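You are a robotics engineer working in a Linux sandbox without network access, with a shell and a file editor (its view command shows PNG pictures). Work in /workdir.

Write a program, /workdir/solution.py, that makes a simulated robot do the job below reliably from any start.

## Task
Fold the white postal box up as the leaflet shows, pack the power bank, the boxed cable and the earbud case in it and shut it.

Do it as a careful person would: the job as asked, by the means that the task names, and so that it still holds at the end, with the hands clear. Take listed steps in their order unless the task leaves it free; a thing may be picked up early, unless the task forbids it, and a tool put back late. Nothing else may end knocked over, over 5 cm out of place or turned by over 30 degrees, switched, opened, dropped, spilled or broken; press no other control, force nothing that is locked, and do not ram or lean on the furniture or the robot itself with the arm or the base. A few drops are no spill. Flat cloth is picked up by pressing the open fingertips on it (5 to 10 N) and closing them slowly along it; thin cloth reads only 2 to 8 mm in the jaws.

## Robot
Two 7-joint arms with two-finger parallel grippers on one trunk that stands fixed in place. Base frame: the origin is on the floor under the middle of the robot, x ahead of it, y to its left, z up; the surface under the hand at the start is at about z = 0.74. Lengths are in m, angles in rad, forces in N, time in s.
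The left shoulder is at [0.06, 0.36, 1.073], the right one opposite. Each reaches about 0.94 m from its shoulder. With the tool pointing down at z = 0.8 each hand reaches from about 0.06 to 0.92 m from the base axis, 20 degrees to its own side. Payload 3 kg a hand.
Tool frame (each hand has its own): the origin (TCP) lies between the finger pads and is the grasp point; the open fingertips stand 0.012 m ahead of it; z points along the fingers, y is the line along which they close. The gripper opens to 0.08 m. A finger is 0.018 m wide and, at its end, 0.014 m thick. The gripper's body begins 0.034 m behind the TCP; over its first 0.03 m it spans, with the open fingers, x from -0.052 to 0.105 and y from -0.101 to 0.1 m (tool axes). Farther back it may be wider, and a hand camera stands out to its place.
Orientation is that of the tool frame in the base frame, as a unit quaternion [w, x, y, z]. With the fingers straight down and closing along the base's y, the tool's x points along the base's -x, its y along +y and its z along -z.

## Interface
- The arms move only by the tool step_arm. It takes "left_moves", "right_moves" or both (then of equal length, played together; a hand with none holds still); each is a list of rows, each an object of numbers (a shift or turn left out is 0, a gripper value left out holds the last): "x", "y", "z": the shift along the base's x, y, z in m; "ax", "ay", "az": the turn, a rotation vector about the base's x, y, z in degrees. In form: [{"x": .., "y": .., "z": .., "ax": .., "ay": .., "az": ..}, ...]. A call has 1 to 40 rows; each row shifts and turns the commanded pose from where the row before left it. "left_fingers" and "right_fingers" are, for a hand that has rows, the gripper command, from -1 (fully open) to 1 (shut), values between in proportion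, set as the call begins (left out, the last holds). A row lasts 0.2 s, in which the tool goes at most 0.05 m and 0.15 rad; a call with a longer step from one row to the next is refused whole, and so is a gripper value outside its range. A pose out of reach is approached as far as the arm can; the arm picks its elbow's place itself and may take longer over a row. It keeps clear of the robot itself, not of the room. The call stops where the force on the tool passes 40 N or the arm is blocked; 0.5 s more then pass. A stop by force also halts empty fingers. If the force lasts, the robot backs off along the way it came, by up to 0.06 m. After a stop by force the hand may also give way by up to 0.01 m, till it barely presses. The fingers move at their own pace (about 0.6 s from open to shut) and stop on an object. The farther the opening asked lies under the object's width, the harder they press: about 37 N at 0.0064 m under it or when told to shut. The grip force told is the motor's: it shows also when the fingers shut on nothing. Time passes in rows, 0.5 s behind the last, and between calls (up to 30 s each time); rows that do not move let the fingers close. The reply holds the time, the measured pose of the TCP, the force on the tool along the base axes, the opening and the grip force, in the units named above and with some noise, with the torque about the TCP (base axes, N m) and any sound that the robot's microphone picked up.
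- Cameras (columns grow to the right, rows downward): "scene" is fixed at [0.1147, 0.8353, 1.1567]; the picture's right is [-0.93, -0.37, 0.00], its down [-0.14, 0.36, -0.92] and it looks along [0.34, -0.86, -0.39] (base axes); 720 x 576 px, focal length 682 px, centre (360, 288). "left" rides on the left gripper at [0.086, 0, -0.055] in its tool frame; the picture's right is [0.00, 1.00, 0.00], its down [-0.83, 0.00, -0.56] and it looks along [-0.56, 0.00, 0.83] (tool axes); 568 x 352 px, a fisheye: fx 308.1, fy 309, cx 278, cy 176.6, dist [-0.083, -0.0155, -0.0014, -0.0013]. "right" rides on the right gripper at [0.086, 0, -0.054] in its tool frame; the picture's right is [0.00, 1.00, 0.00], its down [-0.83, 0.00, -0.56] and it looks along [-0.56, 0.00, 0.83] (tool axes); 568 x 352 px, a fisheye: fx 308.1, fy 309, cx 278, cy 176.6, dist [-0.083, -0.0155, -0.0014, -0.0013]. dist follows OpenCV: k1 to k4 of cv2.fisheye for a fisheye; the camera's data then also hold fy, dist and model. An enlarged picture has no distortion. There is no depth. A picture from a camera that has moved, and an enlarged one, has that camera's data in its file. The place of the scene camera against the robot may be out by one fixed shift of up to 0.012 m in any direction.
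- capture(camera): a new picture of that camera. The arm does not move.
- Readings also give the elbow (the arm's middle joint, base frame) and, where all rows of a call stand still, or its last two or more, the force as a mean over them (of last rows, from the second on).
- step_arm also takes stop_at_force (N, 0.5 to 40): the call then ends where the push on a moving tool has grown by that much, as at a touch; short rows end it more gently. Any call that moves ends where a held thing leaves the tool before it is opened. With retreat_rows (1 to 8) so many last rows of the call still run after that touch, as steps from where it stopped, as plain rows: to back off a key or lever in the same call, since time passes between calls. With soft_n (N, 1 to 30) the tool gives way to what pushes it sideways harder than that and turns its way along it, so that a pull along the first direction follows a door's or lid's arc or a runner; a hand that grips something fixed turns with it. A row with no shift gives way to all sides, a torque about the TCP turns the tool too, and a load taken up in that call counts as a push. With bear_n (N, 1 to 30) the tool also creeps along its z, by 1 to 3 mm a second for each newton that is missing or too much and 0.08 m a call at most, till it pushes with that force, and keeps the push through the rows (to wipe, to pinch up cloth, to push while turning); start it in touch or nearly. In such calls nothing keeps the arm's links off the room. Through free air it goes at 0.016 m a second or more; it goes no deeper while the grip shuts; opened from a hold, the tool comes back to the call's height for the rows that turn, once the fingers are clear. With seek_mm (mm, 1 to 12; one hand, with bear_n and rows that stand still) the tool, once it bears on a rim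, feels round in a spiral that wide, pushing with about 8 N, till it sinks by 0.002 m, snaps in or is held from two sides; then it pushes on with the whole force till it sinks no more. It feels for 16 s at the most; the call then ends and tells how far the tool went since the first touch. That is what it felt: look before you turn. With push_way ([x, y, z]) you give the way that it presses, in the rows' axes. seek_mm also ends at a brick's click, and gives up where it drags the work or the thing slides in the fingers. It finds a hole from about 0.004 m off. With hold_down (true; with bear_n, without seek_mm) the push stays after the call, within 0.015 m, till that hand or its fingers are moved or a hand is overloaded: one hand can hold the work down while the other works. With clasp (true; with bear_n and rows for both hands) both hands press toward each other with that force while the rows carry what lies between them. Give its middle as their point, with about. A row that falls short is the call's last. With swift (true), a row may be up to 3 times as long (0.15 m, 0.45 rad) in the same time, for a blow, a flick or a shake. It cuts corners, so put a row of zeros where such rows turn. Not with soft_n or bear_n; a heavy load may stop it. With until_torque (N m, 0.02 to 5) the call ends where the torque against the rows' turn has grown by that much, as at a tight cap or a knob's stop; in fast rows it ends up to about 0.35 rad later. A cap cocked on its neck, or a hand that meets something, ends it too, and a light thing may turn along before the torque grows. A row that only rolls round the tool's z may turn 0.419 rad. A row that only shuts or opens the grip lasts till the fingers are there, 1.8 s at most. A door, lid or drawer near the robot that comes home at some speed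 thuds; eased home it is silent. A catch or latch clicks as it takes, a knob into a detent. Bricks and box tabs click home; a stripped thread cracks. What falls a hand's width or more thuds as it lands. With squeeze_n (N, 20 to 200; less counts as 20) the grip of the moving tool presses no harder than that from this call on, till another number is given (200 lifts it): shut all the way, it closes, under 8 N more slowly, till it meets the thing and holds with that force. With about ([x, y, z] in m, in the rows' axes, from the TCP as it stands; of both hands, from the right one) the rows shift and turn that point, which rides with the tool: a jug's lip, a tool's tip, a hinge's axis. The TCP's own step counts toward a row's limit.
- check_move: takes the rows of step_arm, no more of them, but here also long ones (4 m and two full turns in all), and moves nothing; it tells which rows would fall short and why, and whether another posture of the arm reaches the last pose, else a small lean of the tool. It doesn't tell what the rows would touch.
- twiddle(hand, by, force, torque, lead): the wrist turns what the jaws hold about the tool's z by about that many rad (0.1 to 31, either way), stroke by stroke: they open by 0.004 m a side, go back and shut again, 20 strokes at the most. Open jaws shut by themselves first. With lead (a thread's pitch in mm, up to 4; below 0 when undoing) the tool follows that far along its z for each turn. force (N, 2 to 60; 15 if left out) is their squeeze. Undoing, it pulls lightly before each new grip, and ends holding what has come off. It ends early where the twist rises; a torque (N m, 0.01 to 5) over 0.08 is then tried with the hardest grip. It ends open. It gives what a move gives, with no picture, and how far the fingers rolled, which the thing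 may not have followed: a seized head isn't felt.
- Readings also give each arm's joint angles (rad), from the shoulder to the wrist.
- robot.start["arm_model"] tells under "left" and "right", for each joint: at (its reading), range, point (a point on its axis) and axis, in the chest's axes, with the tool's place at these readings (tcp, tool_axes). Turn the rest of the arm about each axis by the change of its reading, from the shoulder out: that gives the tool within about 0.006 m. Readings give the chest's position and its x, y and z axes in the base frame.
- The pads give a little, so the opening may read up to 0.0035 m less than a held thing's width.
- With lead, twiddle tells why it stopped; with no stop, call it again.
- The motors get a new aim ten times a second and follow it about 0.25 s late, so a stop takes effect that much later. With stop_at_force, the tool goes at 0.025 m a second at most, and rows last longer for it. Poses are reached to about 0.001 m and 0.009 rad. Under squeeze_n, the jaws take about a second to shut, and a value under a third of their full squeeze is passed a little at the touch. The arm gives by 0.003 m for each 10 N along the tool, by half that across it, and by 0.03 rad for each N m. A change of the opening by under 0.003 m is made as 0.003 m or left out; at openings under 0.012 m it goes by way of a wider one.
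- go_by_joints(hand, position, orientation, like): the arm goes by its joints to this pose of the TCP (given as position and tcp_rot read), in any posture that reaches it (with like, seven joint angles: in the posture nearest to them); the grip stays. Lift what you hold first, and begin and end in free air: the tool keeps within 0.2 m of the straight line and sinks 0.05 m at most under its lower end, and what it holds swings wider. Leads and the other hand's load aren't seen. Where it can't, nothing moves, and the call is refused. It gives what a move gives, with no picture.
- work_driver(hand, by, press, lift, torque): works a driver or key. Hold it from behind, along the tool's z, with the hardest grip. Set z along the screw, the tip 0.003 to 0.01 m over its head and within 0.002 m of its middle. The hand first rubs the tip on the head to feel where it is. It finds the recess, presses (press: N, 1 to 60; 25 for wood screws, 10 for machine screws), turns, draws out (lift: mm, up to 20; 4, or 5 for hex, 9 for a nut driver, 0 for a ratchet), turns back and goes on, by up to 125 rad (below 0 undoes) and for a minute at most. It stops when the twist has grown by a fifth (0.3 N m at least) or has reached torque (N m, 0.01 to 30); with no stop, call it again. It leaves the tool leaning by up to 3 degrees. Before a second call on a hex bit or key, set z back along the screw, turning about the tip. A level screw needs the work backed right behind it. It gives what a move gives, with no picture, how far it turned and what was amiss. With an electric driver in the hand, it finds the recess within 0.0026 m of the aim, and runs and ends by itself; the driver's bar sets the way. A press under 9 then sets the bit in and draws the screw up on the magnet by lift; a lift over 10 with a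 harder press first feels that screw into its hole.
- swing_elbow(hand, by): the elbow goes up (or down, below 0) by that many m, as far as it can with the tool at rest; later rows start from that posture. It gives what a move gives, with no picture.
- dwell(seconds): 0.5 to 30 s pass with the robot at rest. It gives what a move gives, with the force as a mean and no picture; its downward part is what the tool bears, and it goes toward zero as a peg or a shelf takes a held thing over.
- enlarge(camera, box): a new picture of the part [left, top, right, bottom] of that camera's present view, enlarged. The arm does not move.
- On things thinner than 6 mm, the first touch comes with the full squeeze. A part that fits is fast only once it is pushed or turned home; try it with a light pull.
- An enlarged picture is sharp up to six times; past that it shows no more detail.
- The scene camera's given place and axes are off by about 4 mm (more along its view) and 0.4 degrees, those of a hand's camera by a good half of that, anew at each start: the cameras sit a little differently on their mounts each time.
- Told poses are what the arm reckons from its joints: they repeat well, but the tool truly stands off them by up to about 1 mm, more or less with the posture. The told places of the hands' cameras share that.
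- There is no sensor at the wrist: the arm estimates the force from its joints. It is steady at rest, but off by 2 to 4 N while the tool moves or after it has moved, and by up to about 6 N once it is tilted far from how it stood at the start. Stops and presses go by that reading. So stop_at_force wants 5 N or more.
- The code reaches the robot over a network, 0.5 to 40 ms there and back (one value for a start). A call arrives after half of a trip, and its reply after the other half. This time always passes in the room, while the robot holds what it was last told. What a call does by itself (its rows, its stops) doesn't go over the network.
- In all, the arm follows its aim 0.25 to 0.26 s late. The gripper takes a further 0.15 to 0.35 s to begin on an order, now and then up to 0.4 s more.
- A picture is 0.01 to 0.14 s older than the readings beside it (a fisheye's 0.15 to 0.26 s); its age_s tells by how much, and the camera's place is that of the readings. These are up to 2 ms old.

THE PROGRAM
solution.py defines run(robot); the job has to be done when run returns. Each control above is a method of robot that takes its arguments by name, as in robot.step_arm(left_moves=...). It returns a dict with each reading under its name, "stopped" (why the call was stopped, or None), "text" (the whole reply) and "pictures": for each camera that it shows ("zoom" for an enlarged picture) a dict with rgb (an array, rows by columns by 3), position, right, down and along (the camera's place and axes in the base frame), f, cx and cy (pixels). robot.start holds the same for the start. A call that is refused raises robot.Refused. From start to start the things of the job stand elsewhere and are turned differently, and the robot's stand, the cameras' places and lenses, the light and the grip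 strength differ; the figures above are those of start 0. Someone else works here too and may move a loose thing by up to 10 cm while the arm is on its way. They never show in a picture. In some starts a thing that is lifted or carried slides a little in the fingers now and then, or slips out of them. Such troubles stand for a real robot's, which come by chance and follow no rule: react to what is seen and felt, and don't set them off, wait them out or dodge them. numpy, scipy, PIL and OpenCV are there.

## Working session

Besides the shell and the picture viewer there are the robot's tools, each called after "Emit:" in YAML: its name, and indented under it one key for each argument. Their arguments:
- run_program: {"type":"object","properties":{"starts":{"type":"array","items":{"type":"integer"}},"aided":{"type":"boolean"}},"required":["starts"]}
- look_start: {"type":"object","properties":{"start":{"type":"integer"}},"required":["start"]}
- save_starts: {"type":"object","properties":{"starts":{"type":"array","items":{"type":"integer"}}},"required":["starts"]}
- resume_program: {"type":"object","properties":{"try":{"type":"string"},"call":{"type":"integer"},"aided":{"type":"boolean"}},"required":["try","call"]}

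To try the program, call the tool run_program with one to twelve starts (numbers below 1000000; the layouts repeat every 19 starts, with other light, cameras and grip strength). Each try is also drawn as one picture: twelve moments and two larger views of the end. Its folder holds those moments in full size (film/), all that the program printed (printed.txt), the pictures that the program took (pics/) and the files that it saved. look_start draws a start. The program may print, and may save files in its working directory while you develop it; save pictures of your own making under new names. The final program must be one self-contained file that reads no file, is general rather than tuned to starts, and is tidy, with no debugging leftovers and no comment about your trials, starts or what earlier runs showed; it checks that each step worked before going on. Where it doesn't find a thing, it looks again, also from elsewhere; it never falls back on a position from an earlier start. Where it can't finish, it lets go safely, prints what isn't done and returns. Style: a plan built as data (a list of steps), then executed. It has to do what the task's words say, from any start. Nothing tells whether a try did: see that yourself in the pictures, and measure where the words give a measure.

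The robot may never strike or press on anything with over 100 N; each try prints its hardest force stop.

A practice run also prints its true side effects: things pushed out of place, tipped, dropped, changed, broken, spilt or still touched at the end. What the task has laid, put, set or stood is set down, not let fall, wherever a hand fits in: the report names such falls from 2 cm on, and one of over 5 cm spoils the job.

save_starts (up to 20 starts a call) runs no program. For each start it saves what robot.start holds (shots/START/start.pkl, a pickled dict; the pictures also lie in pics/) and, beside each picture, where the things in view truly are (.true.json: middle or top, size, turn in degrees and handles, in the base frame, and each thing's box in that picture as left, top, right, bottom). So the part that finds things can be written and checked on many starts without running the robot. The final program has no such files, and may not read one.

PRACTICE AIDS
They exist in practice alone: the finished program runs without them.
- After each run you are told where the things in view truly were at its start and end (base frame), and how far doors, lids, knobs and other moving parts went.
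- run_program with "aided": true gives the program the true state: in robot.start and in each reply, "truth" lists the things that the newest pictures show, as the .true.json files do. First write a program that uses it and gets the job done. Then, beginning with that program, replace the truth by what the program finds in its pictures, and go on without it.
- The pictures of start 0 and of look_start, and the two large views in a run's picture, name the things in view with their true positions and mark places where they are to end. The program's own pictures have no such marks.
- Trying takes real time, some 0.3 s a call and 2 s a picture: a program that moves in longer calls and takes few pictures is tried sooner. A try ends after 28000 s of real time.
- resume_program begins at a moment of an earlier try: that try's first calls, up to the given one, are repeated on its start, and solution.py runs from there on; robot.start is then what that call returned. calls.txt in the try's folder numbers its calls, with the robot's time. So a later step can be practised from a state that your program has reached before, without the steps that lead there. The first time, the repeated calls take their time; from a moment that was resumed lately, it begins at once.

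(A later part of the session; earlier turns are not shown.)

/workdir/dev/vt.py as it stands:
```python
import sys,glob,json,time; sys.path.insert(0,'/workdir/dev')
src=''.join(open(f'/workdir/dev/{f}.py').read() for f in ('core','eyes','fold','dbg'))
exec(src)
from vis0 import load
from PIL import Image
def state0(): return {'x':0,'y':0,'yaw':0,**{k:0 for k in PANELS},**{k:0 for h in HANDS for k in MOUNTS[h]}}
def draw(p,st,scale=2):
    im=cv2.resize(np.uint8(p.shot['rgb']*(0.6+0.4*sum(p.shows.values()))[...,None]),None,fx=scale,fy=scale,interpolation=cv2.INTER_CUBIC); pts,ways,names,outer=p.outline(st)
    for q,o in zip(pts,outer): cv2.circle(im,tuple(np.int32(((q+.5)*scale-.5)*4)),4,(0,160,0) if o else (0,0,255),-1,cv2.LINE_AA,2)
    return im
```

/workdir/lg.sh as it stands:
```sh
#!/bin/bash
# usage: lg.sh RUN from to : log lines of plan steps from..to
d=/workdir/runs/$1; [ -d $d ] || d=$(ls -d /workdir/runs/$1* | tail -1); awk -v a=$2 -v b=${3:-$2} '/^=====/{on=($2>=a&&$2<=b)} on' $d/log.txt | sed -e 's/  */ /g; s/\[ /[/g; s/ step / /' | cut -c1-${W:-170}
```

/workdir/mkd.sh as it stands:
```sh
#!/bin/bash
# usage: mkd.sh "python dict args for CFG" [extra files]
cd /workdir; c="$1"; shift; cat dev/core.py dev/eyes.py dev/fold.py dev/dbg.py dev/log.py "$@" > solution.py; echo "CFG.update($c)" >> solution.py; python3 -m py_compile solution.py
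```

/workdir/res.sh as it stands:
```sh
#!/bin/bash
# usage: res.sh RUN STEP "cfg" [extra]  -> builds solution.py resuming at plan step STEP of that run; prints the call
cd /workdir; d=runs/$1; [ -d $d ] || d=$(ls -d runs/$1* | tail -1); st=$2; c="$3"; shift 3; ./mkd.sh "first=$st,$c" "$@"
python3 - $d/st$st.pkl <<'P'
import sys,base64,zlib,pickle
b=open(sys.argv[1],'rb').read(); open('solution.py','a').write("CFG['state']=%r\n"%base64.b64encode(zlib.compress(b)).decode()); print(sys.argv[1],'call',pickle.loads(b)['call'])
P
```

```bash
cd /workdir && ./lg.sh 108_start0 11 | head -50; echo .....; ./lg.sh 108_start8 11 | sed -n 38,75p; echo ....; ./lg.sh 108_start14 11 | head -40; ls runs/108_start8 runs/108_start8/film; cat dev/show.py
```

```text
===== 11 roll the inner wall in call 267
268 t425 *L [-1.6 45.8 14.6] F[1 0 0] o80 e49 j1.0 e46 j0.8
269 t426 *L [-0.2 62.5 15.2] F[-1 -1 0] o80 e50 j1.0 e46 j0.8
270 t427 *L [0.3 62.3 15.1] F[-1 -1 0] o80 e50 j1.0 e46 j0.8
271 t428 *L [0.6 62.7 3.9] F[-1 4 16] o80 e50 j1.0 e46 j0.8
272 t430 *L [0.6 62.6 3.8] F[0 3 23] o80 e50 j1.0 e46 j0.8
273 t430 *L [0.6 62.5 3.8] F[-1 1 26] o80 e50 j1.0 e46 j0.8
274 t434 L [0.7 62.5 3.8] F[-1 0 26] o80 *W [0.6 -196. 83.5] F[-2 -2 2] o42 e50 j1.0 e54 j0.1
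275 t436 L [0.8 62.5 3.8] F[0 1 25] o80 *W [1. -172.1 27.3] F[-1 -1 2] o42 e50 j1.0 e51 j-0.0
276 t440 L [0.9 62.7 4. ] F[0 1 26] o80 *W [1. -99.3 59.6] F[-2 -2 -1] o42 e50 j1.0 e46 j-0.0
277 t442 L [1. 62.8 4. ] F[0 2 26] o80 *W [1.5 -84.2 53.2] F[-2 -6 2] o41 e50 j1.0 e45 j-0.1
278 t443 L [1. 62.9 3.8] F[0 1 26] o80 *W [1.9 -79.7 48.1] F[-3 -9 6] o41 e50 j1.0 e44 j-0.1
279 t445 L [1. 62.9 3.8] F[0 1 26] o80 *W [2.3 -66.7 45.5] F[0 -4 6] o42 e50 j1.0 e43 j-0.1
280 t446 L [1.1 62.9 3.8] F[0 1 26] o80 *W [2.4 -77.5 50.2] F[2 0 8] o35 e50 j1.0 e45 j-0.1
281 t448 L [1.1 62.9 3.8] F[0 1 26] o80 *W [2.5 -74.8 40.4] F[0 -1 6] o31 e50 j1.0 e42 j-0.1
282 t449 L [1.1 62.9 3.8] F[-1 1 26] o80 *W [2.6 -69.7 34.1] F[-2 1 10] o32 e50 j1.0 e38 j-0.1
283 t452 *L [0.2 191.1 80.3] F[0 -1 0] o80 W [2.6 -69.7 33.6] F[-1 1 11] o32 e60 j1.0 e38 j-0.1
284 t453 *W [2. -66.4 23.3] F[-1 -1 2] o29 e60 j1.0 e27 j0.1
285 t455 *W [1.9 -67.2 17.5] F[-1 -2 5] o29 e60 j1.0 e22 j0.5
286 t457 *W [2.2 -71.2 17.8] F[-2 0 7] o24 e60 j1.0 e22 j0.5
287 t458 *W [1.7 -74.3 18.2] F[-1 0 5] o20 e60 j1.0 e22 j0.4
288 t459 *W [1.8 -78.3 18.2] F[-4 -2 5] o12 e60 j1.0 e22 j0.4
289 t461 *W [2.1 -77.2 16.8] F[-2 -1 1] o9 row 4 (right hand): the held thing left the tool; the commanded e60 j1.0 e25 j0.4
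290 t462 *W [1.2 -75.4 16.9] F[-2 -5 10] o9 e60 j1.0 e25 j0.4
291 t464 *W [1.2 -75.2 16.5] F[-11 -11 35] o10 click, click e60 j1.0 e25 j0.4
 PRINT heard click, click
292 t466 *W [2. -74.8 15.8] F[-2 0 0] o60 e60 j1.0 e25 j0.4
293 t470 *W [-0.2 -135.5 169.5] F[-1 -1 0] o80 e60 j1.0 e32 j0.6
 LOOK (294, 'right') [-0.7 1.2 -0. ] fbear=-38/-26 nbear=-38/-32 | x 0.4353 y 0.0016 yaw -0.01
 AGREE [409.1 33717. 115. ]
.....
292 t483 *L [11.4 285.3 389.6] F[0 0 0] o80 *W [1.8 -213.8 389.4] F[1 3 -1] o80 e50 j1.3 e50 j1.3
295 t485 *L [-48.4 286.7 389.4] F[0 0 1] o80 *W [-57.5 -212.3 389.5] F[1 0 -1] o80 e49 j1.7 e49 j1.7
 ITEM earbud case [-2.4 -1.1] 0 doubt 0.2
 ITEM earbud case [-2. -2.7] -4 doubt 6.4
 ITEM earbud case [-3.1 -1.2] 0 doubt 2.6
 ITEM power bank [2.8 -1.6] 0 doubt 2.0
 ITEM power bank [-2.3 -11.7] 4 doubt 12.7
 ITEM power bank [1.9 -2.4] 0 doubt 2.6
 ITEM power bank [-2.5 -8.8] 0 doubt 14.0
 ITEM boxed cable [-3.1 -1.8] -0 doubt 1.5
 ITEM boxed cable [-3.8 -2.2] 0 doubt 1.6
 LOOK (297, 'right') [0.3 -1.7 0.1] fwall=52/52 wtop=0/27 iwall=110/74 | x 0.4655 y -0.0426 yaw 0.97
 AGREE [412.9 23775.8 158. ]
299 t501 *L [0.7 335.2 171.1] F[-1 0 2] o80 e30 j1.1 e49 j1.7
300 t504 go_b *L [4.9 332.6 169.9] F[1 3 0] o80 e58 j1.0 e49 j1.7
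301 t506 *W [-7.1 -132. 170.7] F[0 0 -1] o80 e58 j1.0 e25 j1.1
302 t508 go_b *W [-3.3 -133.2 169.9] F[1 0 -1] o80 e58 j1.0 e48 j0.8
 LOOK (304, 'right') [-1.7 0.2 -0.7] wtop=0/27 iwall=110/74 | x 0.4635 y -0.0407 yaw 0.25
 AGREE [345.9 40467.5 380.5]
306 t512 *L [0.1 62.6 80.3] F[0 1 0] o80 e42 j0.8 e48 j0.8
307 t514 *L [0.4 61.5 14.8] F[0 1 0] o80 e41 j0.8 e48 j0.8
308 t516 *L [0.7 61.3 4. ] F[-3 5 16] o80 e40 j0.7 e48 j0.8
309 t517 *L [0.7 61.2 4. ] F[0 4 23] o80 e40 j0.7 e48 j0.8
310 t518 *L [0.7 61.2 4. ] F[-1 2 28] o80 e40 j0.7 e48 j0.8
311 t522 L [0.7 61.2 4. ] F[-1 2 28] o80 *W [0.7 -192.2 82.2] F[2 -2 -1] o42 e40 j0.7 e56 j0.3
312 t523 L [0.7 61.2 4. ] F[-1 2 28] o80 *W [0.7 -167.3 25.2] F[2 -1 0] o42 e40 j0.7 e54 j0.1
313 t528 L [0.8 61.2 4. ] F[-1 2 27] o80 *W [1.1 -94.7 57. ] F[2 -2 -2] o42 e40 j0.7 e50 j0.0
314 t529 L [0.8 61.2 4. ] F[0 2 27] o80 *W [1.6 -81.2 53.1] F[-1 -9 11] o42 e40 j0.7 e48 j0.0
315 t530 L [0.8 61.2 4. ] F[-1 3 29] o80 *W [1.3 -72.7 44.6] F[3 -2 0] o42 e40 j0.7 e48 j0.0
316 t532 L [0.8 61.3 4. ] F[-1 2 27] o80 *W [1.6 -62.4 42.4] F[2 -4 0] o42 e40 j0.7 e47 j-0.0
317 t534 L [0.8 61.3 4. ] F[-1 3 28] o80 *W [1.3 -72.7 45.3] F[3 -1 -2] o34 e40 j0.7 e47 j-0.0
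318 t535 L [0.8 61.3 4. ] F[-1 2 28] o80 *W [1.5 -71.5 36.8] F[2 -3 0] o32 e40 j0.7 e46 j-0.0
319 t536 L [0.8 61.3 4. ] F[0 1 28] o80 *W [1.7 -67.5 28.5] F[1 -4 2] o32 e40 j0.7 e41 j0.0
320 t540 *L [-0.4 188.8 79.7] F[0 2 0] o80 e50 j0.7 e41 j0.0
321 t542 *W [1.7 -63.3 19.9] F[1 -1 2] o28 e50 j0.7 e30 j0.2
322 t544 *W [1.6 -63. 13.6] F[2 2 -1] o28 e50 j0.7 e24 j0.4
323 t545 *W [2. -68.7 12.9] F[2 1 0] o23 e50 j0.7 e25 j0.4
324 t546 *W [1.7 -71.7 13.5] F[1 1 0] o14 row 1 (right hand): the held thing left the tool; the commanded e50 j0.7 e25 j0.4
....
===== 11 roll the inner wall in call 356
357 t531 *L [-2.3 46.9 14.3] F[-1 1 1] o80 e36 j0.7 e46 j0.8
358 t532 *L [-0. 62.1 15.5] F[-1 0 0] o80 e37 j0.7 e46 j0.8
359 t533 *L [-0. 62.1 15.3] F[-1 1 0] o80 e37 j0.7 e46 j0.8
360 t534 *L [0.3 62.4 3.6] F[-4 4 16] o80 e36 j0.6 e46 j0.8
361 t536 *L [0.4 62.3 3.6] F[-2 2 20] o80 e36 j0.6 e46 j0.8
362 t536 *L [0.4 62.3 3.5] F[-2 3 25] o80 e36 j0.6 e46 j0.8
363 t537 *L [0.4 62.3 3.5] F[-2 2 27] o80 e36 j0.6 e46 j0.8
364 t541 L [0.4 62.2 3.5] F[-1 -1 26] o80 *W [1. -193.3 83.4] F[0 -1 1] o42 e36 j0.6 e55 j0.4
365 t542 L [0.4 62.2 3.5] F[-2 2 27] o80 *W [1.3 -168.1 25.2] F[1 0 2] o42 e36 j0.6 e53 j0.2
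366 t547 L [0.4 62.4 3.8] F[-1 0 27] o80 *W [1.1 -96.2 58.5] F[1 -5 1] o42 e36 j0.6 e49 j0.2
367 t548 L [0.4 63. 3.8] F[-1 2 27] o80 *W [1.6 -84.1 52.6] F[0 -12 6] o41 e36 j0.6 e48 j0.2
368 t550 *W [2.5 -80.5 51.9] F[3 1 3] o42 row 3 (left hand): the force on the tool passed its limit at 40 e36 j0.6 e49 j0.2
 PRINT the arm stopped: stopped in row 3 (left hand): the force on the tool passed its limit at 40 N (the readings are from after the stop); the commanded pose is now the
369 t552 L [1. 64.4 4.6] F[-3 2 6] o80 *W [2.8 -83.6 53.4] F[3 -3 0] o80 e36 j0.6 e49 j0.2
370 t553 *W [2.2 -81.3 80.7] F[0 0 0] o80 e36 j0.6 e49 j0.2
371 t554 *W [0.7 -121.1 80.8] F[0 1 0] o80 e36 j0.6 e51 j0.3
372 t554 *L [0.9 63.8 3.9] F[-2 1 3] o80 e36 j0.6 e51 j0.3
373 t556 *L [1. 63.8 79.2] F[-1 0 0] o80 e38 j0.7 e51 j0.3
374 t557 *L [1.1 103. 79.5] F[-2 2 0] o80 e40 j0.7 e51 j0.3
375 t559 *L [5.1 318.8 169.9] F[-1 0 0] o80 e51 j0.8 e51 j0.3
376 t560 go_b *L [4.7 320.3 170.7] F[0 1 1] o80 e51 j0.9 e51 j0.3
377 t561 *W [-8.1 -138.5 170.2] F[0 0 0] o80 e51 j0.9 e52 j0.4
378 t562 go_b *W [-8. -145. 169.6] F[1 0 0] o80 e51 j0.8 e48 j0.9
379 t564 *L [4.7 319.9 349.9] F[-1 1 1] o80 *W [-8.4 -144.8 350.2] F[2 -1 0] o80 e54 j1.3 e51 j1.3
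380 t567 *L [-35.2 300.5 389.5] F[-2 0 0] o80 *W [-48.9 -198.6 389.8] F[3 -1 0] o80 e49 j1.3 e50 j1.3
383 t569 *L [-95.1 302.5 389.2] F[-1 0 1] o80 *W [-108.9 -197.2 389.6] F[3 0 -2] o80 e47 j1.7 e49 j1.7
 ITEM earbud case [-4.8 2.3] 0 doubt 5.0
 ITEM earbud case [-3.1 0.7] -2 doubt 2.8
 ITEM earbud case [-4.4 3.6] -3 doubt 3.4
 ITEM earbud case [-3.7 -0.8] 0 doubt 3.2
 ITEM power bank [0.3 -1.8] -0 doubt 5.3
 ITEM power bank [0. -2.4] 1 doubt 10.3
 ITEM power bank [0.1 -3.1] 2 doubt 14.5
 ITEM boxed cable [-1.7 4. ] -0 doubt 4.4
 LOOK (385, 'right') [0.8 -0.7 0.3] fwall=46/50 wtop=0/6 iwall=31/18 nside=94/88 | x 0.5151 y -0.0452 yaw 2.34
 AGREE [412.4 24093.2 114. ]
387 t581 *L [3.5 314.3 169.7] F[-1 0 0] o80 e26 j1.2 e49 j1.7
388 t583 go_b *L [7.9 314.9 170.6] F[0 2 0] o80 e51 j0.9 e49 j1.7
389 t585 *W [-15.6 -149.7 170.5] F[1 0 1] o80 e51 j0.9 e22 j1.2
runs/108_start8:
calls.txt
film
film.png
log.txt
pics
printed.txt
rec.pkl
solution.py
st0.pkl
st1.pkl
st10.pkl
st11.pkl
st2.pkl
st3.pkl
st4.pkl
st5.pkl
st6.pkl
st7.pkl
st8.pkl
st9.pkl

runs/108_start8/film:
00_0s.png
01_49s.png
02_86s.png
03_134s.png
04_195s.png
05_270s.png
06_370s.png
07_426s.png
08_509s.png
09_597s.png
10_660s.png
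11_753s.png
exec(open('/workdir/dev/vt.py').read())
import pickle
def looks(run):
    d=(glob.glob(f'/workdir/runs/{run}') or sorted(glob.glob(f'/workdir/runs/{run}*')))[-1]; R=pickle.load(open(d+'/rec.pkl','rb'))
    fs=sorted([f[:-4] for f in glob.glob(d+'/pics/*.png') if 'scene' not in f and '/000_' not in f],key=lambda f:int(f.split('/')[-1].split('_')[0]))
    for r,f in zip([r for r in R if r[0]=='pic'],fs): FILES[d,r[1]]=f; TRUTH[d,r[1]]=r[3]; POSES[d,r[1]]=r[4] if len(r)>4 else None; assert f.endswith(r[2])
    return d,[r for r in R if r[0]=='look']
FILES={}; POSES={}; TRUTH={}
def pic(d,n,cam=None,st=None):
    f=FILES[d,n]; h=f.split('_')[-1]; P=POSES[d,n]
    if not P: return Picture(h,load(f),state0(),[])
    class A: pose=staticmethod(lambda k:P[k]); opening=staticmethod(lambda k:80)
    class R: capture=staticmethod(lambda camera:{'pictures':{camera:load(f)}})
    j=Job.__new__(Job); j.arms=A; j.robot=R; j.state=st or state0(); return j.picture(h)
if __name__=='__main__':
    d,L=looks(sys.argv[1]); ims=[]; mode=sys.argv[2]; sc=1.4
    for _,n,cam,moved,before,est,tr in L:
        if str(n) in sys.argv[3:]:
            p=pic(d,n,cam); im=draw(p,est if mode=='e' else {**est,**tr},sc) if mode!='r' else cv2.resize(p.shot['rgb'],None,fx=sc,fy=sc,interpolation=cv2.INTER_CUBIC)
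            cv2.putText(im,str(n),(5,20),0,0.7,(255,255,0),2); ims.append(im)
    if len(ims)%2: ims.append(ims[0]*0)
    Image.fromarray(np.vstack([np.hstack(ims[i:i+2]) for i in range(0,len(ims),2)])).save('/workdir/pics/t.png')
```

```bash
cd /workdir && W=150 ./lg.sh 108_start0 8 10 | sed -e 's/L \[[^]]*\] F\[[^]]*\] o[0-9]* //' | head -70; sed -n 1,3p runs/108_start0/calls.txt | cut -c1-400
```

```text
===== 8 fold the near front ear in call 215
216 t339 *W [-140.9 -89.6 81.2] F[-2 0 -1] o0 e53 j1.0 e29 j0.2
217 t341 *W [-140.2 -89.9 11.4] F[-1 0 0] o0 e53 j1.0 e17 j0.1
218 t345 *W [-72.2 -49.3 12.2] F[-1 -1 0] o0 e53 j1.0 e13 j0.5
219 t352 dwel e53 j1.0 e13 j0.5
220 t354 *W [-76.1 -105.2 12.3] F[-1 -2 0] o0 e53 j1.0 e15 j0.4
221 t359 *W [0.1 -136.7 170.8] F[-1 0 0] o80 e53 j1.0 e36 j0.6
 LOOK (222, 'right') [-0.3 -0.3 -0.2] fbear=-38/-26 nbear=-38/-32 nfear=92/? | x 0.4350 y 0.0001 yaw 0.08
 AGREE [245. 51325. 101.]
===== 9 lift the front call 223
224 t360 *e55 j1.1 e36 j0.6
225 t361 *e50 j1.1 e36 j0.6
226 t362 *e49 j1.0 e36 j0.6
227 t364 *e48 j1.0 e36 j0.6
228 t365 *e48 j1.0 e36 j0.6
229 t366 *e48 j1.0 e36 j0.6
 LOOK (230, 'right') [-0.4 0. -0.2] fbear=-38/-26 nbear=-38/-32 | x 0.4349 y 0.0006 yaw 0.19
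 AGREE [173.5 45575. 39. ]
232 t370 *W [26.1 -149.7 85.6] F[-1 0 -1] o60 e48 j1.0 e22 j-0.2
233 t371 *W [25.5 -148.9 13.5] F[0 -1 1] o60 e48 j1.0 e19 j-0.4
234 t372 *W [26.1 -148.4 5.6] F[-1 -1 6] o60 e48 j1.0 e18 j-0.4
235 t373 *W [25.8 -148.4 5.9] F[-1 0 3] o60 e48 j1.0 e18 j-0.4
236 t374 *W [26.3 -142.4 6. ] F[-1 0 2] o60 e48 j1.0 e17 j-0.4
237 t375 *W [25.9 -142.3 5.8] F[0 0 3] o60 e48 j1.0 e17 j-0.4
238 t376 *W [25.8 -142.3 5.7] F[0 0 4] o60 e48 j1.0 e17 j-0.4
239 t376 *W [26. -141.5 5.7] F[0 -4 6] o60 e48 j1.0 e17 j-0.4
240 t378 *W [26.1 -140.9 5.9] F[-1 -10 6] o60 e48 j1.0 e17 j-0.3
241 t378 *W [26.2 -139.8 6.1] F[0 -17 8] o61 e48 j1.0 e17 j-0.3
242 t379 *W [26.2 -139.6 6. ] F[0 -18 8] o61 e48 j1.0 e17 j-0.3
243 t382 *W [25.9 -113.1 33.2] F[-1 0 -2] o60 e48 j1.0 e17 j-0.2
244 t383 *W [25.5 -149.8 30.4] F[-1 -1 -1] o60 e48 j1.0 e19 j-0.3
245 t384 *W [26.1 -149.3 13.6] F[-1 0 0] o60 e48 j1.0 e18 j-0.3
246 t386 *W [26.1 -148.6 5.6] F[-2 -1 3] o60 e48 j1.0 e17 j-0.4
247 t386 *W [25.8 -148.7 5.9] F[-1 -1 -1] o60 e48 j1.0 e17 j-0.4
248 t387 *W [26.4 -143.3 6.6] F[-1 0 -1] o60 e48 j1.0 e17 j-0.4
249 t388 *W [26. -143.5 5.7] F[0 0 1] o60 e48 j1.0 e17 j-0.4
250 t389 *W [26. -140.4 5.8] F[-1 -2 3] o59 e48 j1.0 e17 j-0.4
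251 t390 *W [25.9 -139.7 5.6] F[-2 -8 3] o60 e48 j1.0 e17 j-0.3
252 t391 *W [26. -139.2 5.8] F[-1 -15 5] o61 e48 j1.0 e17 j-0.3
253 t392 *W [26. -138.9 5.8] F[-1 -17 5] o61 e48 j1.0 e17 j-0.3
254 t392 *W [26.2 -138.6 5.8] F[0 -19 6] o61 e48 j1.0 e17 j-0.3
255 t395 *W [26.7 -120.4 37.7] F[-1 -21 19] o63 e48 j1.0 e18 j-0.2
256 t397 *W [26. -150.5 30. ] F[0 0 0] o60 e48 j1.0 e19 j-0.3
257 t402 *W [0.9 -138. 171.8] F[-1 -1 0] o80 e48 j1.0 e31 j0.6
 LOOK (258, 'right') [0.8 -2.1 -0.3] iwall=21/18 fbear=-38/-26 nbear=-38/-32 | x 0.4363 y 0.0014 yaw 0.02
 AGREE [182.8 43155. 115. ]
===== 10 raise the front wall call 259
260 t405 *W [1.3 -160.1 84.1] F[-1 0 0] o45 e48 j1.0 e32 j0.3
261 t407 *W [0.5 -158.4 4.3] F[-3 0 0] o45 e48 j1.0 e30 j0.1
262 t413 *W [0.3 -74. 98.8] F[-2 -3 0] o45 e48 j1.0 e45 j0.0
263 t417 dwel e48 j1.0 e45 j0.0
264 t419 *W [0.1 -142.8 52.8] F[-1 0 0] o45 e48 j1.0 e49 j-0.0
265 t423 *W [1. -137.6 171.9] F[0 0 1] o80 e48 j1.0 e46 j0.8
 LOOK (266, 'right') [0.8 -0.5 -0.3] fwall=34/32 iwall=16/19 fbear=-38/-26 nbear=-38/-32 | x 0.4363 y 0.0014 yaw 0.02
 AGREE [178.7 32093. 105. ]
1 1.2 s step_arm
2 2.9 s step_arm
3 2.9 s capture
```

```bash
cd /workdir && for d in runs/*; do if [ -f $d/log.txt ] && grep -q "===== 11 roll" $d/log.txt; then a=$(./lg.sh $(basename $d) 10 | grep LOOK | tail -1 | grep -o "fwall=[0-9/]* \|iwall=[0-9/]*" | tr '\n' ' '); b=$(./lg.sh $(basename $d) 11 | grep PRINT | cut -c8-40 | tr '\n' '|' | cut -c1-90); s=$(./lg.sh $(basename $d) 11 | grep -o "W \[[^]]*\] F\[[^]]*\] o42" | sed -n 2p); echo "$(basename $d) $a $s $b"; fi; done | sort -n | tail -32
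```

```text
075_start7 fwall=37/36    
076_start7   
087_start1 fwall=32/35  iwall=0/16   the arm stopped: stopped in row 4|look 323 [1.6 -4.9 0.8] fwall=24/|look 330 [3.3 -4.4 -0.
088_start14 fwall=40/37    heard click, click|
088_start6 fwall=38/36    look 259 [-3. -5.8 -0.2] fbear=-3|heard click, click|
089_start1 fwall=15/31  iwall=30/25   the arm stopped: row 3 (row 3: th|the arm stopped: row 1 (row 1: th|the arm stopped: row 1
089_start14 fwall=30/32   W [2.6 -75.8 82.3] F[1 -1 0] o42 the tabs haven't clicked home|the arm stopped: stopped in row 3|the arm stopped: stopped i
089_start3 fwall=33/34    the tabs haven't clicked home|the arm stopped: stopped in row 3|look 314 [-0.1 4. 0.1] wto
089_start6 fwall=37/36    the arm stopped: stopped in row 2|the arm stopped: stopped in row 3|the arm stopped: stopp
090_start14   the tabs haven't clicked home|NOT DONE|
092_start14   the tabs haven't clicked home|NOT DONE|
093_start14   the arm stopped: stopped in row 4|NOT DONE|
094_start14   heard click, click|END call 351 t=519|
095_start3   the arm stopped: stopped in row 5|NOT DONE|
096_start3   the arm stopped: stopped in row 4|NOT DONE|
097_start3  W [-0.8 -169.7 26.4] F[-2 -1 0] o42 the tabs haven't clicked home|NOT DONE|
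098_start3  W [-0.7 -169.7 26.6] F[-1 -1 0] o42 heard click, click|END call 254 t=375|
102_start0 fwall=35/33  iwall=15/18   heard click, click|
102_start6 fwall=28/38  iwall=38/12  W [0.1 -168.6 25.5] F[-1 -1 1] o42 heard click, click|
108_start0 fwall=34/32  iwall=16/19  W [1. -172.1 27.3] F[-1 -1 2] o42 heard click, click|
108_start14 fwall=36/35  iwall=17/18  W [1.3 -168.1 25.2] F[1 0 2] o42 the arm stopped: stopped in row 3|the arm stopped: stopped in row 4|heard click, click|
108_start8 fwall=24/33  iwall=41/25  W [-0.5 -168.9 24.7] F[1 0 0] o42 the arm stopped: stopped in row 3|the arm stopped: stopped in row 3|the arm stopped: stopp
```

```bash
cd /workdir && cat dev/x3.py; cat dev/dbg.py; ./lg.sh 108_start8 7 8 | grep LOOK; ./res.sh 108_start8 11 "last=11" dev/x3.py
```

```text
def angles(j,tag=''):
    T={}
    for cam in ('scene',j.box.lid_hand,j.box.front_hand):
        T.update({t['name'][17:]:t for t in j.robot.r.capture(camera=cam)['truth']})
        if all(k in T for k in ('front wall','wall top','inner wall','')): break
    g=lambda k:T[k]['now'] if k in T else np.nan
    w,l,f=g('front wall'),g('wall top'),g('inner wall'); a=j.arms; h=j.box.front_hand
    y0=j.box.local(T['front wall']['pivot'])[1] if 'front wall' in T else np.nan
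    o=np.array([y0-45*cos(w)-6.9*cos(w+l),1.4+45*sin(w)+6.9*sin(w+l)]); e=o+46.5*np.array([-cos(w+l+f),sin(w+l+f)])
    p,r=a.pose(h); ts=[j.box.local(p+r[:,2]*.012+s*r[:,1]*a.opening(h)/2000)[1:] for s in(1,-1)]; ts.sort(key=lambda t:t[0])
    _pr('%s w%.0f t%.0f i%.0f y0 %.1f'%(tag,w,l,f,y0),'c3',o.round(),'e',e.round(1),'out',ts[0].round(),'in',ts[1].round(),(a.force(h)@j.box.axes)[1:].round(),'ears %.0f %.0f'%(g('right front ear'),g('left front ear')))
_mv=Arms.move; TRACE=[]
def _move(a,*k,**kw):
    try: _mv(a,*k,**kw)
    finally:
        if TRACE and _SPY.job.box.front_hand in k[0]: angles(_SPY.job,str(_SPY.n))
Arms.move=_move
_s=Job.roll_front
def roll_front(j):
    TRACE.append(1)
    try: _s(j)
    finally: TRACE.clear()
Job.roll_front=roll_front
TRIES=1

# ---- debugging helpers
HIDE=[]
np.set_printoptions(precision=1, suppress=True, linewidth=200)
PIV={'inner wall':(0,-.1285),'wall top':(0,-.1216),'front wall':(0,-.0766),'right front ear':(.1247,-.0731),'left front ear':(-.1247,-.0731),'right lid wing':(.097,.1933),'left lid wing':(-.097,.1933),'right back ear':(.1247,.0731),'left back ear':(-.1247,.0731),'right side':(.1016,0),'left side':(-.1016,0),'lid':(0,.1216),'lid flap':(0,.2646),'back wall':(0,.0766)}
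def true_frame(th):
    A=[(0,0)];Bq=[th['white postal box']['centre'][:2]]
    for k,v in PIV.items():
        t=th.get('white postal box '+k)
        if t and t['pivot'][2]<0.7435: A.append(v);Bq.append(t['pivot'][:2])
    if len(A)<4: return Frame(*Bq[0],th['white postal box']['yaw'])
    A=np.array(A);Bq=np.array(Bq);a=A-A.mean(0);b=Bq-Bq.mean(0)
    yaw=np.degrees(np.arctan2((a[:,0]*b[:,1]-a[:,1]*b[:,0]).sum(),(a*b).sum()))
    return Frame(*(Bq.mean(0)-turn('z',yaw)[:2,:2]@A.mean(0)),yaw)
def peek(job,tag='',cams=('scene',)):
    T={}
    for c in cams:
        if c=='zoom':
            sc=job.robot.start['pictures']['scene'] if 'scene' in job.robot.start.get('pictures',{}) else job.robot.capture(camera='scene')['pictures']['scene']
            d=job.box.world([0,20,30])-sc['position']; z=d@sc['along']; u,v=sc['cx']+sc['f']*(d@sc['right'])/z, sc['cy']+sc['f']*(d@sc['down'])/z; w=sc['f']*0.2/z
            r=job.robot.enlarge(camera='scene',box=[max(0,int(u-w)),max(0,int(v-w*.8)),min(720,int(u+w)),min(576,int(v+w*.8))])
        else: r=job.robot.capture(camera=c)
        for t in r.get('truth',[]): T[t['name']]=t
    bx=T.get('white postal box')
    ab=lambda k:''.join(w[0] if i<len(k.split())-1 else w[:4] for i,w in enumerate(k.split()))
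    print('  ##',tag,'t=%.0f'%job.arms.last['clock'],bx and (job.box.local(bx['centre']),bx['yaw'],bx['tilt']),' '.join('%s=%.0f'%(ab(k[17:]),t['now']) for k,t in T.items() if 'now' in t and abs(t['now'])>1 and not any(w in k for w in HIDE)))
    return T
def tell(job,hand,tag=''):
    a=job.arms; tip=lambda p:job.box.local(p[0]+p[1][:,2]*0.012)
    print('   ',tag,hand[0],tip(a.pose(hand)),'err',tip(a.pose(hand))-tip(a.aim[hand]),'F',a.force(hand)@job.box.axes,'o=%.1f'%a.opening(hand),*[(k,v) for k,v in a.last.items() if 'sound' in k or 'hear' in k or 'micro' in k])
def resync(job,hands=HANDS,dz=0.03):
    a=job.arms; a.last=job.robot.step_arm(**{h+'_moves':[{'z':dz/3}]*3+[{}]*2 for h in hands})
    a.aim.update({h:a.pose(h) for h in hands})
def swiv(job):
    o=[]
    for h in HANDS:
        sg=1 if h=='left' else -1; sh=np.array([.06,.36*sg,1.073]); p,r=job.arms.pose(h); u=p-0.21*r[:,2]-sh; u/=np.linalg.norm(u)
        e=np.array(job.arms.last[h+'_elbow'])-sh; up=np.array([0,0,1.])-u*u[2]; up/=np.linalg.norm(up)
        o.append(round(float(np.degrees(np.arctan2(e@np.cross(up,u)*sg,e@up)))))
    return o
def pad(job,hand,flap,tag=''):
    a=job.arms; p0,r0=flap.pose(0,0); c=r0.T@(flap.box.world((*flap.hinge,0))-p0)
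    def at(p):
        q=flap.box.local(p[0]+p[1]@c); return np.array([(q[:2]-flap.hinge)@flap.out,q[2]])
    f=a.force(hand)@flap.box.axes; z=a.pose(hand)[1][:,2]@flap.box.axes
    print('   ',tag,'pad',at(a.pose(hand)),'cmd',at(a.aim[hand]),'tilt %.1f'%-np.degrees(np.arcsin(z[:2]@flap.out)),'F',np.array([f[:2]@flap.out,f[2]]),swiv(job))
 LOOK (170, 'right') [0.7 0.3 -0.1] fbear=-38/-29 | x 0.4651 y -0.0384 yaw 0.39
 LOOK (178, 'right') [0.8 0.4 -0.2] fside=92/87 fbear=-38/-29 ffear=92/? | x 0.4652 y -0.0383 yaw 0.28
 LOOK (186, 'right') [0.2 0.2 -0.3] fside=92/87 fbear=-38/-29 nfear=88/? | x 0.4655 y -0.0384 yaw 0.63
runs/108_start8/st11.pkl call 256
```

Emit:
resume_program:
  try: "108_start8"
  call: 256
  aided: true

```text
start 8: the program ran to its end; ended at 469 s after 79 calls; force stops 2, the hardest at 40 N; side effects: none; picture: runs/109_start8/film.png
truly, at the start (base frame, m): white postal box middle [0.392, -0.18, 0.741], turned 4.0 degrees; power bank middle [0.452, 0.261, 0.75], turned 130.0 degrees; white postal box inside top [0.392, -0.178, 0.743], turned 4.0 degrees; boxed cable middle [0.56, -0.39, 0.75], turned -164.0 degrees; earbud case middle [0.295, -0.456, 0.75], turned 16.0 degrees; white postal box right lid wing middle [0.492, 0.024, 0.741], turned to 0.0 degrees (shut 90.0, open 0.0); white postal box right back ear middle [0.508, -0.073, 0.741], turned to 0.0 degrees (shut 90.0, open 0.0); white postal box inner wall middle [0.402, -0.33, 0.741], turned to 0.0 degrees (shut 90.0, open 0.0); white postal box wall top middle [0.4, -0.304, 0.741], turned to -0.0 degrees (shut 90.0, open 0.0); white postal box front wall middle [0.399, -0.279, 0.741], turned to -0.0 degrees (shut 90.0, open 0.0); white postal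 box lid middle [0.378, 0.013, 0.741], turned to 0.0 degrees (shut 90.0, open 0.0); box leaflet middle [0.769, -0.101, 0.873], turned -84.0 degrees; white postal box back wall middle [0.385, -0.081, 0.741], turned to -0.0 degrees (shut 90.0, open 0.0); white postal box lid flap middle [0.372, 0.103, 0.741], turned to 0.0 degrees (shut 90.0, open 0.0); white postal box left front ear middle [0.275, -0.29, 0.741], turned to -0.0 degrees (shut 90.0, open 0.0); white postal box right front ear middle [0.523, -0.272, 0.741], turned to -0.0 degrees (shut 90.0, open 0.0)
truly, at the end (base frame, m): white postal box middle [0.401, -0.169, 0.742], turned 3.0 degrees; power bank middle [0.449, 0.405, 0.75], turned -180.0 degrees; white postal box inside top [0.401, -0.167, 0.743], turned 3.0 degrees; boxed cable middle [0.56, -0.39, 0.75], turned -164.0 degrees; earbud case middle [0.391, -0.453, 0.75], turned 0.0 degrees; white postal box right side middle [0.525, -0.163, 0.742], turned to 0.0 degrees (shut 90.0, open 0.0); white postal box right back ear middle [0.521, -0.065, 0.742], turned to 0.0 degrees (shut 90.0, open 0.0); white postal box back wall middle [0.397, -0.07, 0.742], turned to 0.0 degrees (shut 90.0, open 0.0); white postal box lid flap middle [0.388, 0.113, 0.742], turned to 0.0 degrees (shut 90.0, open 0.0); white postal box right front ear middle [0.53, -0.265, 0.742], turned to 0.0 degrees (shut 90.0, open 0.0); white postal box front wall middle [0.406, -0.268, 0.742], turned to 0.0 degrees (shut 90.0, open 0.0); white postal box wall top middle [0.407, -0.294, 0.742], turned to -0.0 degrees (shut 90.0, open 0.0); white postal box right lid wing middle [0.506, 0.032, 0.742], turned to 0.0 degrees (shut 90.0, open 0.0); white postal box inner wall middle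 [0.408, -0.32, 0.742], turned to -0.0 degrees (shut 90.0, open 0.0); white postal box lid middle [0.392, 0.024, 0.741], turned to -0.0 degrees (shut 90.0, open 0.0); white postal box left side middle [0.277, -0.175, 0.742], turned to 0.0 degrees (shut 90.0, open 0.0)
truly, parts that move: white postal box right lid wing turns from 90 (shut) to 0 (open) degrees: 0 at the start, 0 to 0 on the way, 0 at the end; white postal box right back ear turns from 90 (shut) to 0 (open) degrees: 0 at the start, 0 to 0 on the way, 0 at the end; white postal box inner wall turns from 90 (shut) to 0 (open) degrees: 0 at the start, 0 to 0 on the way, -0 at the end; white postal box wall top turns from 90 (shut) to 0 (open) degrees: -0 at the start, -0 to -0 on the way, -0 at the end; white postal box front wall turns from 90 (shut) to 0 (open) degrees: -0 at the start, -0 to -0 on the way, 0 at the end; white postal box lid turns from 90 (shut) to 0 (open) degrees: 0 at the start, 0 to 0 on the way, -0 at the end; white postal box back wall turns from 90 (shut) to 0 (open) degrees: -0 at the start, -0 to -0 on the way, 0 at the end; white postal box lid flap turns from 90 (shut) to 0 (open) degrees: 0 at the start, 0 to 0 on the way, 0 at the end
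264 w0 t-0 i-0 y0 -203.2 c3 [-255.    1.] e [-301.6    1.4] out [-210.   70.] in [-176.   94.] [-1. -1.] ears 0 nan
265 w0 t-0 i-0 y0 -203.2 c3 [-255.    1.] e [-301.6    1.4] out [-185.   13.] in [-151.   37.] [-2. -1.] ears 0 nan
266 w0 t-0 i-0 y0 -203.2 c3 [-255.    1.] e [-301.6    1.4] out [-112.   45.] in [-78.  69.] [-3. -2.] ears 0 nan
267 w0 t-0 inan y0 -203.2 c3 [-255.    1.] e [nan nan] out [-97.  38.] in [-62.  62.] [-1. -0.] ears 0 nan
268 w0 t-0 inan y0 -203.2 c3 [-255.    1.] e [nan nan] out [-91.  33.] in [-56.  57.] [-1. -1.] ears 0 nan
269 w0 t-0 inan y0 -203.2 c3 [-255.    1.] e [nan nan] out [-79.  30.] in [-45.  54.] [-3. -0.] ears 0 nan
270 w0 t-0 inan y0 -203.2 c3 [-255.    1.] e [nan nan] out [-88.  35.] in [-60.  55.] [-0. -1.] ears 0 nan
271 w0 t-0 inan y0 -203.2 c3 [-255.    1.] e [nan nan] out [-84.  28.] in [-58.  44.] [-0. -0.] ears 0 nan
272 w0 t-0 inan y0 -203.2 c3 [-255.    1.] e [nan nan] out [-82.  22.] in [-54.  35.] [-1.  0.] ears 0 nan
274 w0 t-0 i-0 y0 -203.2 c3 [-255.    1.] e [-301.6    1.4] out [-78.  18.] in [-50.  21.] [-1. -2.] ears 0 nan
275 w0 t-0 inan y0 -203.2 c3 [-255.    1.] e [nan nan] out [-77.  16.] in [-50.  11.] [-0.  0.] ears 0 nan
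276 w0 t-0 inan y0 -203.2 c3 [-255.    1.] e [nan nan] out [-81.  15.] in [-58.  11.] [ 1. -1.] ears 0 nan
277 w0 t-0 inan y0 -203.2 c3 [-255.    1.] e [nan nan] out [-80.  15.] in [-64.  12.] [ 2. -1.] ears 0 nan
278 w0 t-0 inan y0 -203.2 c3 [-255.    1.] e [nan nan] out [-79.  15.] in [-69.  13.] [ 2. -1.] ears 0 nan
279 w0 t-0 inan y0 -203.2 c3 [-255.    1.] e [nan nan] out [-79.  15.] in [-69.  14.] [2. 0.] ears 0 nan
280 w0 t-0 inan y0 -203.2 c3 [-255.    1.] e [nan nan] out [-79.   5.] in [-69.   5.] [-1.  4.] ears 0 nan
281 w0 t-0 inan y0 -203.2 c3 [-255.    1.] e [nan nan] out [-78.   5.] in [-69.   5.] [-5. 22.] ears 0 nan
282 w0 t-0 inan y0 -203.2 c3 [-255.    1.] e [nan nan] out [-78.   4.] in [-69.   4.] [-5. 35.] ears 0 nan
283 w0 t-0 i-0 y0 -203.2 c3 [-255.    1.] e [-301.6    1.4] out [-78.   5.] in [-69.   5.] [1. 3.] ears 0 nan
[11] the arm stopped: stopped in row 2 (right hand): the force on the tool passed its limit at 40 N (the readings a

[11] NOT DONE
```

```bash
cd /workdir && W=200 ./lg.sh 108_start8 0 2 | grep -v ITEM | sed -n '1,3p;36,100p'; cat runs/108_start8/printed.txt | head -20
```

```text
===== 0 find the things call 0
1 t1 *L [521.3 19.4 350.4] F[3 1 -1] o80 *W [393. -392.4 349.9] F[2 1 -1] o80 e30 j1.2 e34 j1.2
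2 t3 *L [470. 200.6 390. ] F[-1 0 -1] o80 *W [469.8 -199.3 389.9] F[-1 0 -1] o80 e37 j1.2 e33 j1.2
44 t79 *L [99.6 579.7 33.8] F[0 2 -1] o46 e36 j0.2 e38 j0.6
45 t81 *L [100.3 579.9 5.4] F[0 1 4] o46 row 7 (left hand): the force on the tool changed by as much as w e37 j0.1 e38 j0.6
46 t82 *L [99.8 579.5 5.2] F[1 1 0] o53 e37 j0.1 e38 j0.6
47 t84 *L [99. 579.4 79.7] F[0 1 0] o53 e36 j0.3 e38 j0.6
48 t85 *L [99.3 580. 129.9] F[1 0 0] o80 e37 j0.5 e38 j0.6
50 t86 *L [99.7 579.8 170.1] F[1 0 0] o80 e37 j0.6 e38 j0.6
51 t87 *L [106.6 504.2 169.7] F[-1 1 0] o80 e35 j0.6 e38 j0.6
===== 2 lay the blank square call 51
52 t88 *L [103.8 464. 169.8] F[1 3 0] o80 e35 j0.6 e38 j0.6
 PRINT REFUSED go_by_joints it found no way there; nothing moved
53 t91 *L [103.8 464.4 169.8] F[0 1 -1] o80 e35 j0.6 e38 j0.6
54 t92 *W [73.8 1. 169.5] F[1 0 -2] o80 e35 j0.6 e33 j0.6
55 t96 go_b *W [74. 0.8 169.7] F[1 1 0] o80 e35 j0.6 e48 j0.8
56 t98 *W [-0.4 -135.7 170.5] F[2 2 0] o80 e35 j0.6 e58 j1.0
 LOOK (57, 'right') [-0.8 0.9 -0.1] | x 0.3907 y -0.1788 yaw 3.89
 AGREE [351.9 65811. 322. ]
59 t101 *L [-0.9 204.9 79.6] F[0 1 0] o60 e26 j0.2 e58 j1.0
60 t102 *L [-0.2 204.5 13.6] F[0 1 1] o60 e23 j0.0 e58 j1.0
61 t103 *L [-0.3 204.6 4.8] F[-3 3 12] o60 e22 j0.0 e58 j1.0
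62 t105 L [-0.3 204.6 4.8] F[-3 3 13] o60 *W [-0.3 -50.3 80.9] F[1 1 -1] o60 e22 j0.0 e55 j0.5
63 t106 L [-0.3 204.6 4.8] F[-3 3 13] o60 *W [-0.1 -50. 14.1] F[0 0 0] o60 e22 j0.0 e53 j0.4
64 t107 L [-0.3 204.6 4.8] F[-2 2 12] o60 *W [-0. -50.3 4.8] F[1 -1 10] o59 e22 j0.0 e53 j0.4
65 t116 *L [77.1 311. 4.7] F[-2 -1 10] o60 *W [65.3 57.3 4.9] F[-2 -6 13] o60 e29 j0.1 e48 j0.5
66 t118 *L [95.3 336.2 4.8] F[-2 -3 12] o60 *W [80.9 82.7 5.1] F[0 -6 12] o59 e31 j0.1 e47 j0.6
67 t120 *L [94.8 338.4 80. ] F[0 1 1] o60 *W [80.9 84. 80.4] F[2 1 -1] o60 e32 j0.3 e48 j0.7
68 t121 *L [-2.8 327.6 169.6] F[0 1 0] o80 e34 j0.6 e48 j0.7
69 t124 go_b *L [-0.4 330.3 170.1] F[2 1 -2] o80 e58 j1.0 e48 j0.7
70 t126 *W [1.3 -132.6 171.1] F[2 0 0] o80 e58 j1.0 e55 j0.8
71 t127 go_b *W [0.2 -135.3 170.1] F[1 0 -1] o80 e58 j1.0 e52 j0.9
 LOOK (73, 'right') [0.1 0.2 -0.2] | x 0.4539 y -0.0507 yaw 0.29
 AGREE [324.4 56411.5 228.5]
75 t130 *L [-0.3 204.9 79.3] F[0 1 1] o60 e54 j0.7 e52 j0.9
76 t131 *L [0.2 204.5 13.6] F[0 2 0] o60 e53 j0.6 e52 j0.9
77 t132 *L [0.1 204.8 5. ] F[-1 5 15] o60 e53 j0.6 e52 j0.9
78 t133 *L [0.1 204.8 5. ] F[-1 4 12] o60 e53 j0.6 e52 j0.9
79 t134 L [0.1 204.8 5. ] F[-1 4 11] o60 *W [-0.8 -49.6 80. ] F[2 0 -1] o60 e53 j0.6 e48 j0.6
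80 t136 L [0.1 204.8 5. ] F[-1 2 12] o60 *W [-0.8 -49.5 13.8] F[1 1 0] o60 e53 j0.6 e46 j0.5
81 t137 L [0.1 204.9 5. ] F[0 2 11] o60 *W [-0.5 -49.7 5. ] F[-1 -3 10] o59 e53 j0.6 e46 j0.5
82 t138 L [0.1 204.9 5. ] F[0 2 11] o60 *W [-0.5 -49.7 4.9] F[-1 -1 12] o59 e53 j0.6 e46 j0.5
83 t140 *L [10.4 214.3 5.2] F[-3 0 11] o60 *W [9.8 -41.8 4.8] F[-3 -7 14] o60 e53 j0.6 e45 j0.5
84 t142 *L [11.8 216.2 79.6] F[1 2 1] o60 *W [10.3 -41.1 79.2] F[2 0 -2] o60 e54 j0.7 e47 j0.6
85 t143 *L [0.1 327.8 170.4] F[0 0 -1] o80 e61 j0.9 e47 j0.6
86 t144 go_b *L [-0.5 330.5 169.9] F[1 0 0] o80 e58 j1.0 e47 j0.6
87 t145 *W [0.2 -132.6 170.7] F[1 0 -2] o80 e58 j1.0 e55 j0.8
88 t146 go_b *W [-0. -135.1 170. ] F[1 1 0] o80 e58 j1.0 e51 j0.9
 LOOK (90, 'right') [-0.5 0.4 -0.2] | x 0.4624 y -0.0421 yaw 0.10
 AGREE [328.8 56264. 124.5]
[2] REFUSED go_by_joints it found no way there; nothing moved
[9] the arm stopped: row 6 (row 6: joint 3, 5 at its end (1 is at the shoulder); short by 0.001 m and 0.07 rad)
[11] the arm stopped: stopped in row 3 (right hand): the force on the tool passed its limit at 40 N (the readings a
[11] the arm stopped: stopped in row 3 (right hand): the force on the tool passed its limit at 42 N (the readings a
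[11] the arm stopped: stopped in row 2 (right hand): the force on the tool passed its limit at 40 N (the readings a
[11] the arm stopped: stopped in row 3 (right hand): the force on the tool passed its limit at 43 N (the readings a
[11] the arm stopped: stopped in row 3 (right hand): the force on the tool passed its limit at 40 N (the readings a
fside=19/24 nside=27/22 fside=92/91 nside=94/94 ffear=92/? nfear=88/? iwall=24/25 fwall=24/33 iwall=41/25 fwall=52/52 iwall=110/74 fwall=52/52 iwall=117/75 fwall=52/52 iwall=118/75 fwall=52/52 iwall=118/74
[11] NOT DONE
```

```bash
cd /workdir && W=175 ./lg.sh 108_start14 11 | grep -v ITEM | sed -n '34,58p' ; cat runs/108_start14/printed.txt | cut -c1-150 | head; ./res.sh 108_start14 11 "last=11" dev/x3.py
```

```text
391 t589 *L [-0. 330.6 169.9] F[-2 1 1] o80 e51 j0.8 e48 j0.9
392 t591 *W [0.3 -135.4 169.7] F[2 0 0] o80 e51 j0.8 e47 j0.9
 LOOK (394, 'right') [2.3 -0.1 0.5] wtop=0/6 iwall=31/18 nside=94/88 | x 0.5164 y -0.0446 yaw 2.55
 AGREE [270.4 37748.5 288. ]
396 t593 *L [-0.5 62. 78.7] F[-1 1 2] o80 e38 j0.7 e47 j0.9
397 t595 *L [0.1 62.5 12.8] F[-1 1 0] o80 e37 j0.6 e47 j0.9
398 t596 *L [0.5 61.5 3.6] F[-3 3 19] o80 e36 j0.6 e47 j0.9
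399 t597 *L [0.5 61.4 3.5] F[-2 4 23] o80 e36 j0.6 e47 j0.9
400 t598 *L [0.5 61.4 3.5] F[-2 2 25] o80 e36 j0.6 e47 j0.9
401 t602 L [0.5 61.4 3.5] F[-2 2 25] o80 *W [-0.3 -194.4 81.9] F[1 -2 1] o42 e36 j0.6 e56 j0.4
402 t604 L [0.5 61.4 3.5] F[-1 2 25] o80 *W [-0. -170.2 25.2] F[1 -1 1] o42 e36 j0.6 e54 j0.3
403 t608 L [0.5 61.4 3.6] F[-2 2 25] o80 *W [-0.6 -96.4 57.2] F[0 -4 0] o42 e36 j0.6 e50 j0.2
404 t610 L [0.6 61.5 3.6] F[-2 2 26] o80 *W [-0.2 -82.1 50.9] F[-1 -7 2] o42 e36 j0.6 e49 j0.2
405 t611 L [0.6 61.6 3.5] F[-1 3 25] o80 *W [0.8 -77.8 47.1] F[-1 -11 6] o41 e36 j0.6 e49 j0.2
406 t612 L [0.6 61.7 3.5] F[-2 2 25] o80 *W [0.3 -64.3 44. ] F[0 -7 5] o42 e36 j0.6 e48 j0.2
407 t614 L [0.6 61.7 3.5] F[-2 3 25] o80 *W [0.3 -74.5 47.3] F[1 1 7] o34 e36 j0.6 e49 j0.2
408 t615 L [0.6 61.7 3.5] F[-2 2 25] o80 *W [0.1 -71.4 38.8] F[0 -1 8] o32 e36 j0.6 e46 j0.2
409 t616 L [0.6 61.7 3.5] F[-2 2 24] o80 *W [0.5 -67.7 30.4] F[0 -1 8] o32 e36 j0.6 e43 j0.2
410 t619 *L [-0.4 189.8 79.1] F[0 0 2] o80 W [0.5 -67.6 30. ] F[0 0 6] o32 e45 j0.6 e43 j0.2
411 t621 *W [0. -64.2 22.3] F[3 -1 4] o29 e45 j0.6 e33 j0.3
412 t623 *W [-0. -63.2 18.8] F[2 0 2] o29 row 4 (right hand): the held thing left the tool; the commanded e45 j0.6 e30 j0.4
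413 t624 *W [1.6 -64.8 15.8] F[3 -2 7] o29 e45 j0.6 e27 j0.5
414 t626 *W [0.9 -68. 15.8] F[3 3 8] o25 e45 j0.6 e27 j0.5
415 t627 *W [1.1 -71.9 16. ] F[3 2 8] o20 e45 j0.6 e28 j0.5
416 t628 *W [1.1 -74.4 16.4] F[2 2 8] o13 e45 j0.6 e27 j0.5
[9] the arm stopped: stopped in row 2 (left hand): the force on the tool passed its limit at 41 N (the readings ar
[11] the arm stopped: stopped in row 3 (left hand): the force on the tool passed its limit at 40 N (the readings ar
[11] the arm stopped: stopped in row 4 (right hand): the force on the tool passed its limit at 46 N (the readings a
[11] heard click, click
fside=37/28 nside=18/23 fside=88/87 nside=94/93 ffear=92/93 nfear=90/? iwall=1/1 iwall=21/18 fwall=36/35 iwall=17/18 fwall=46/50 iwall=31/18 fwall=93/
[26] END call 720 t=1185
runs/108_start14/st11.pkl call 356
```

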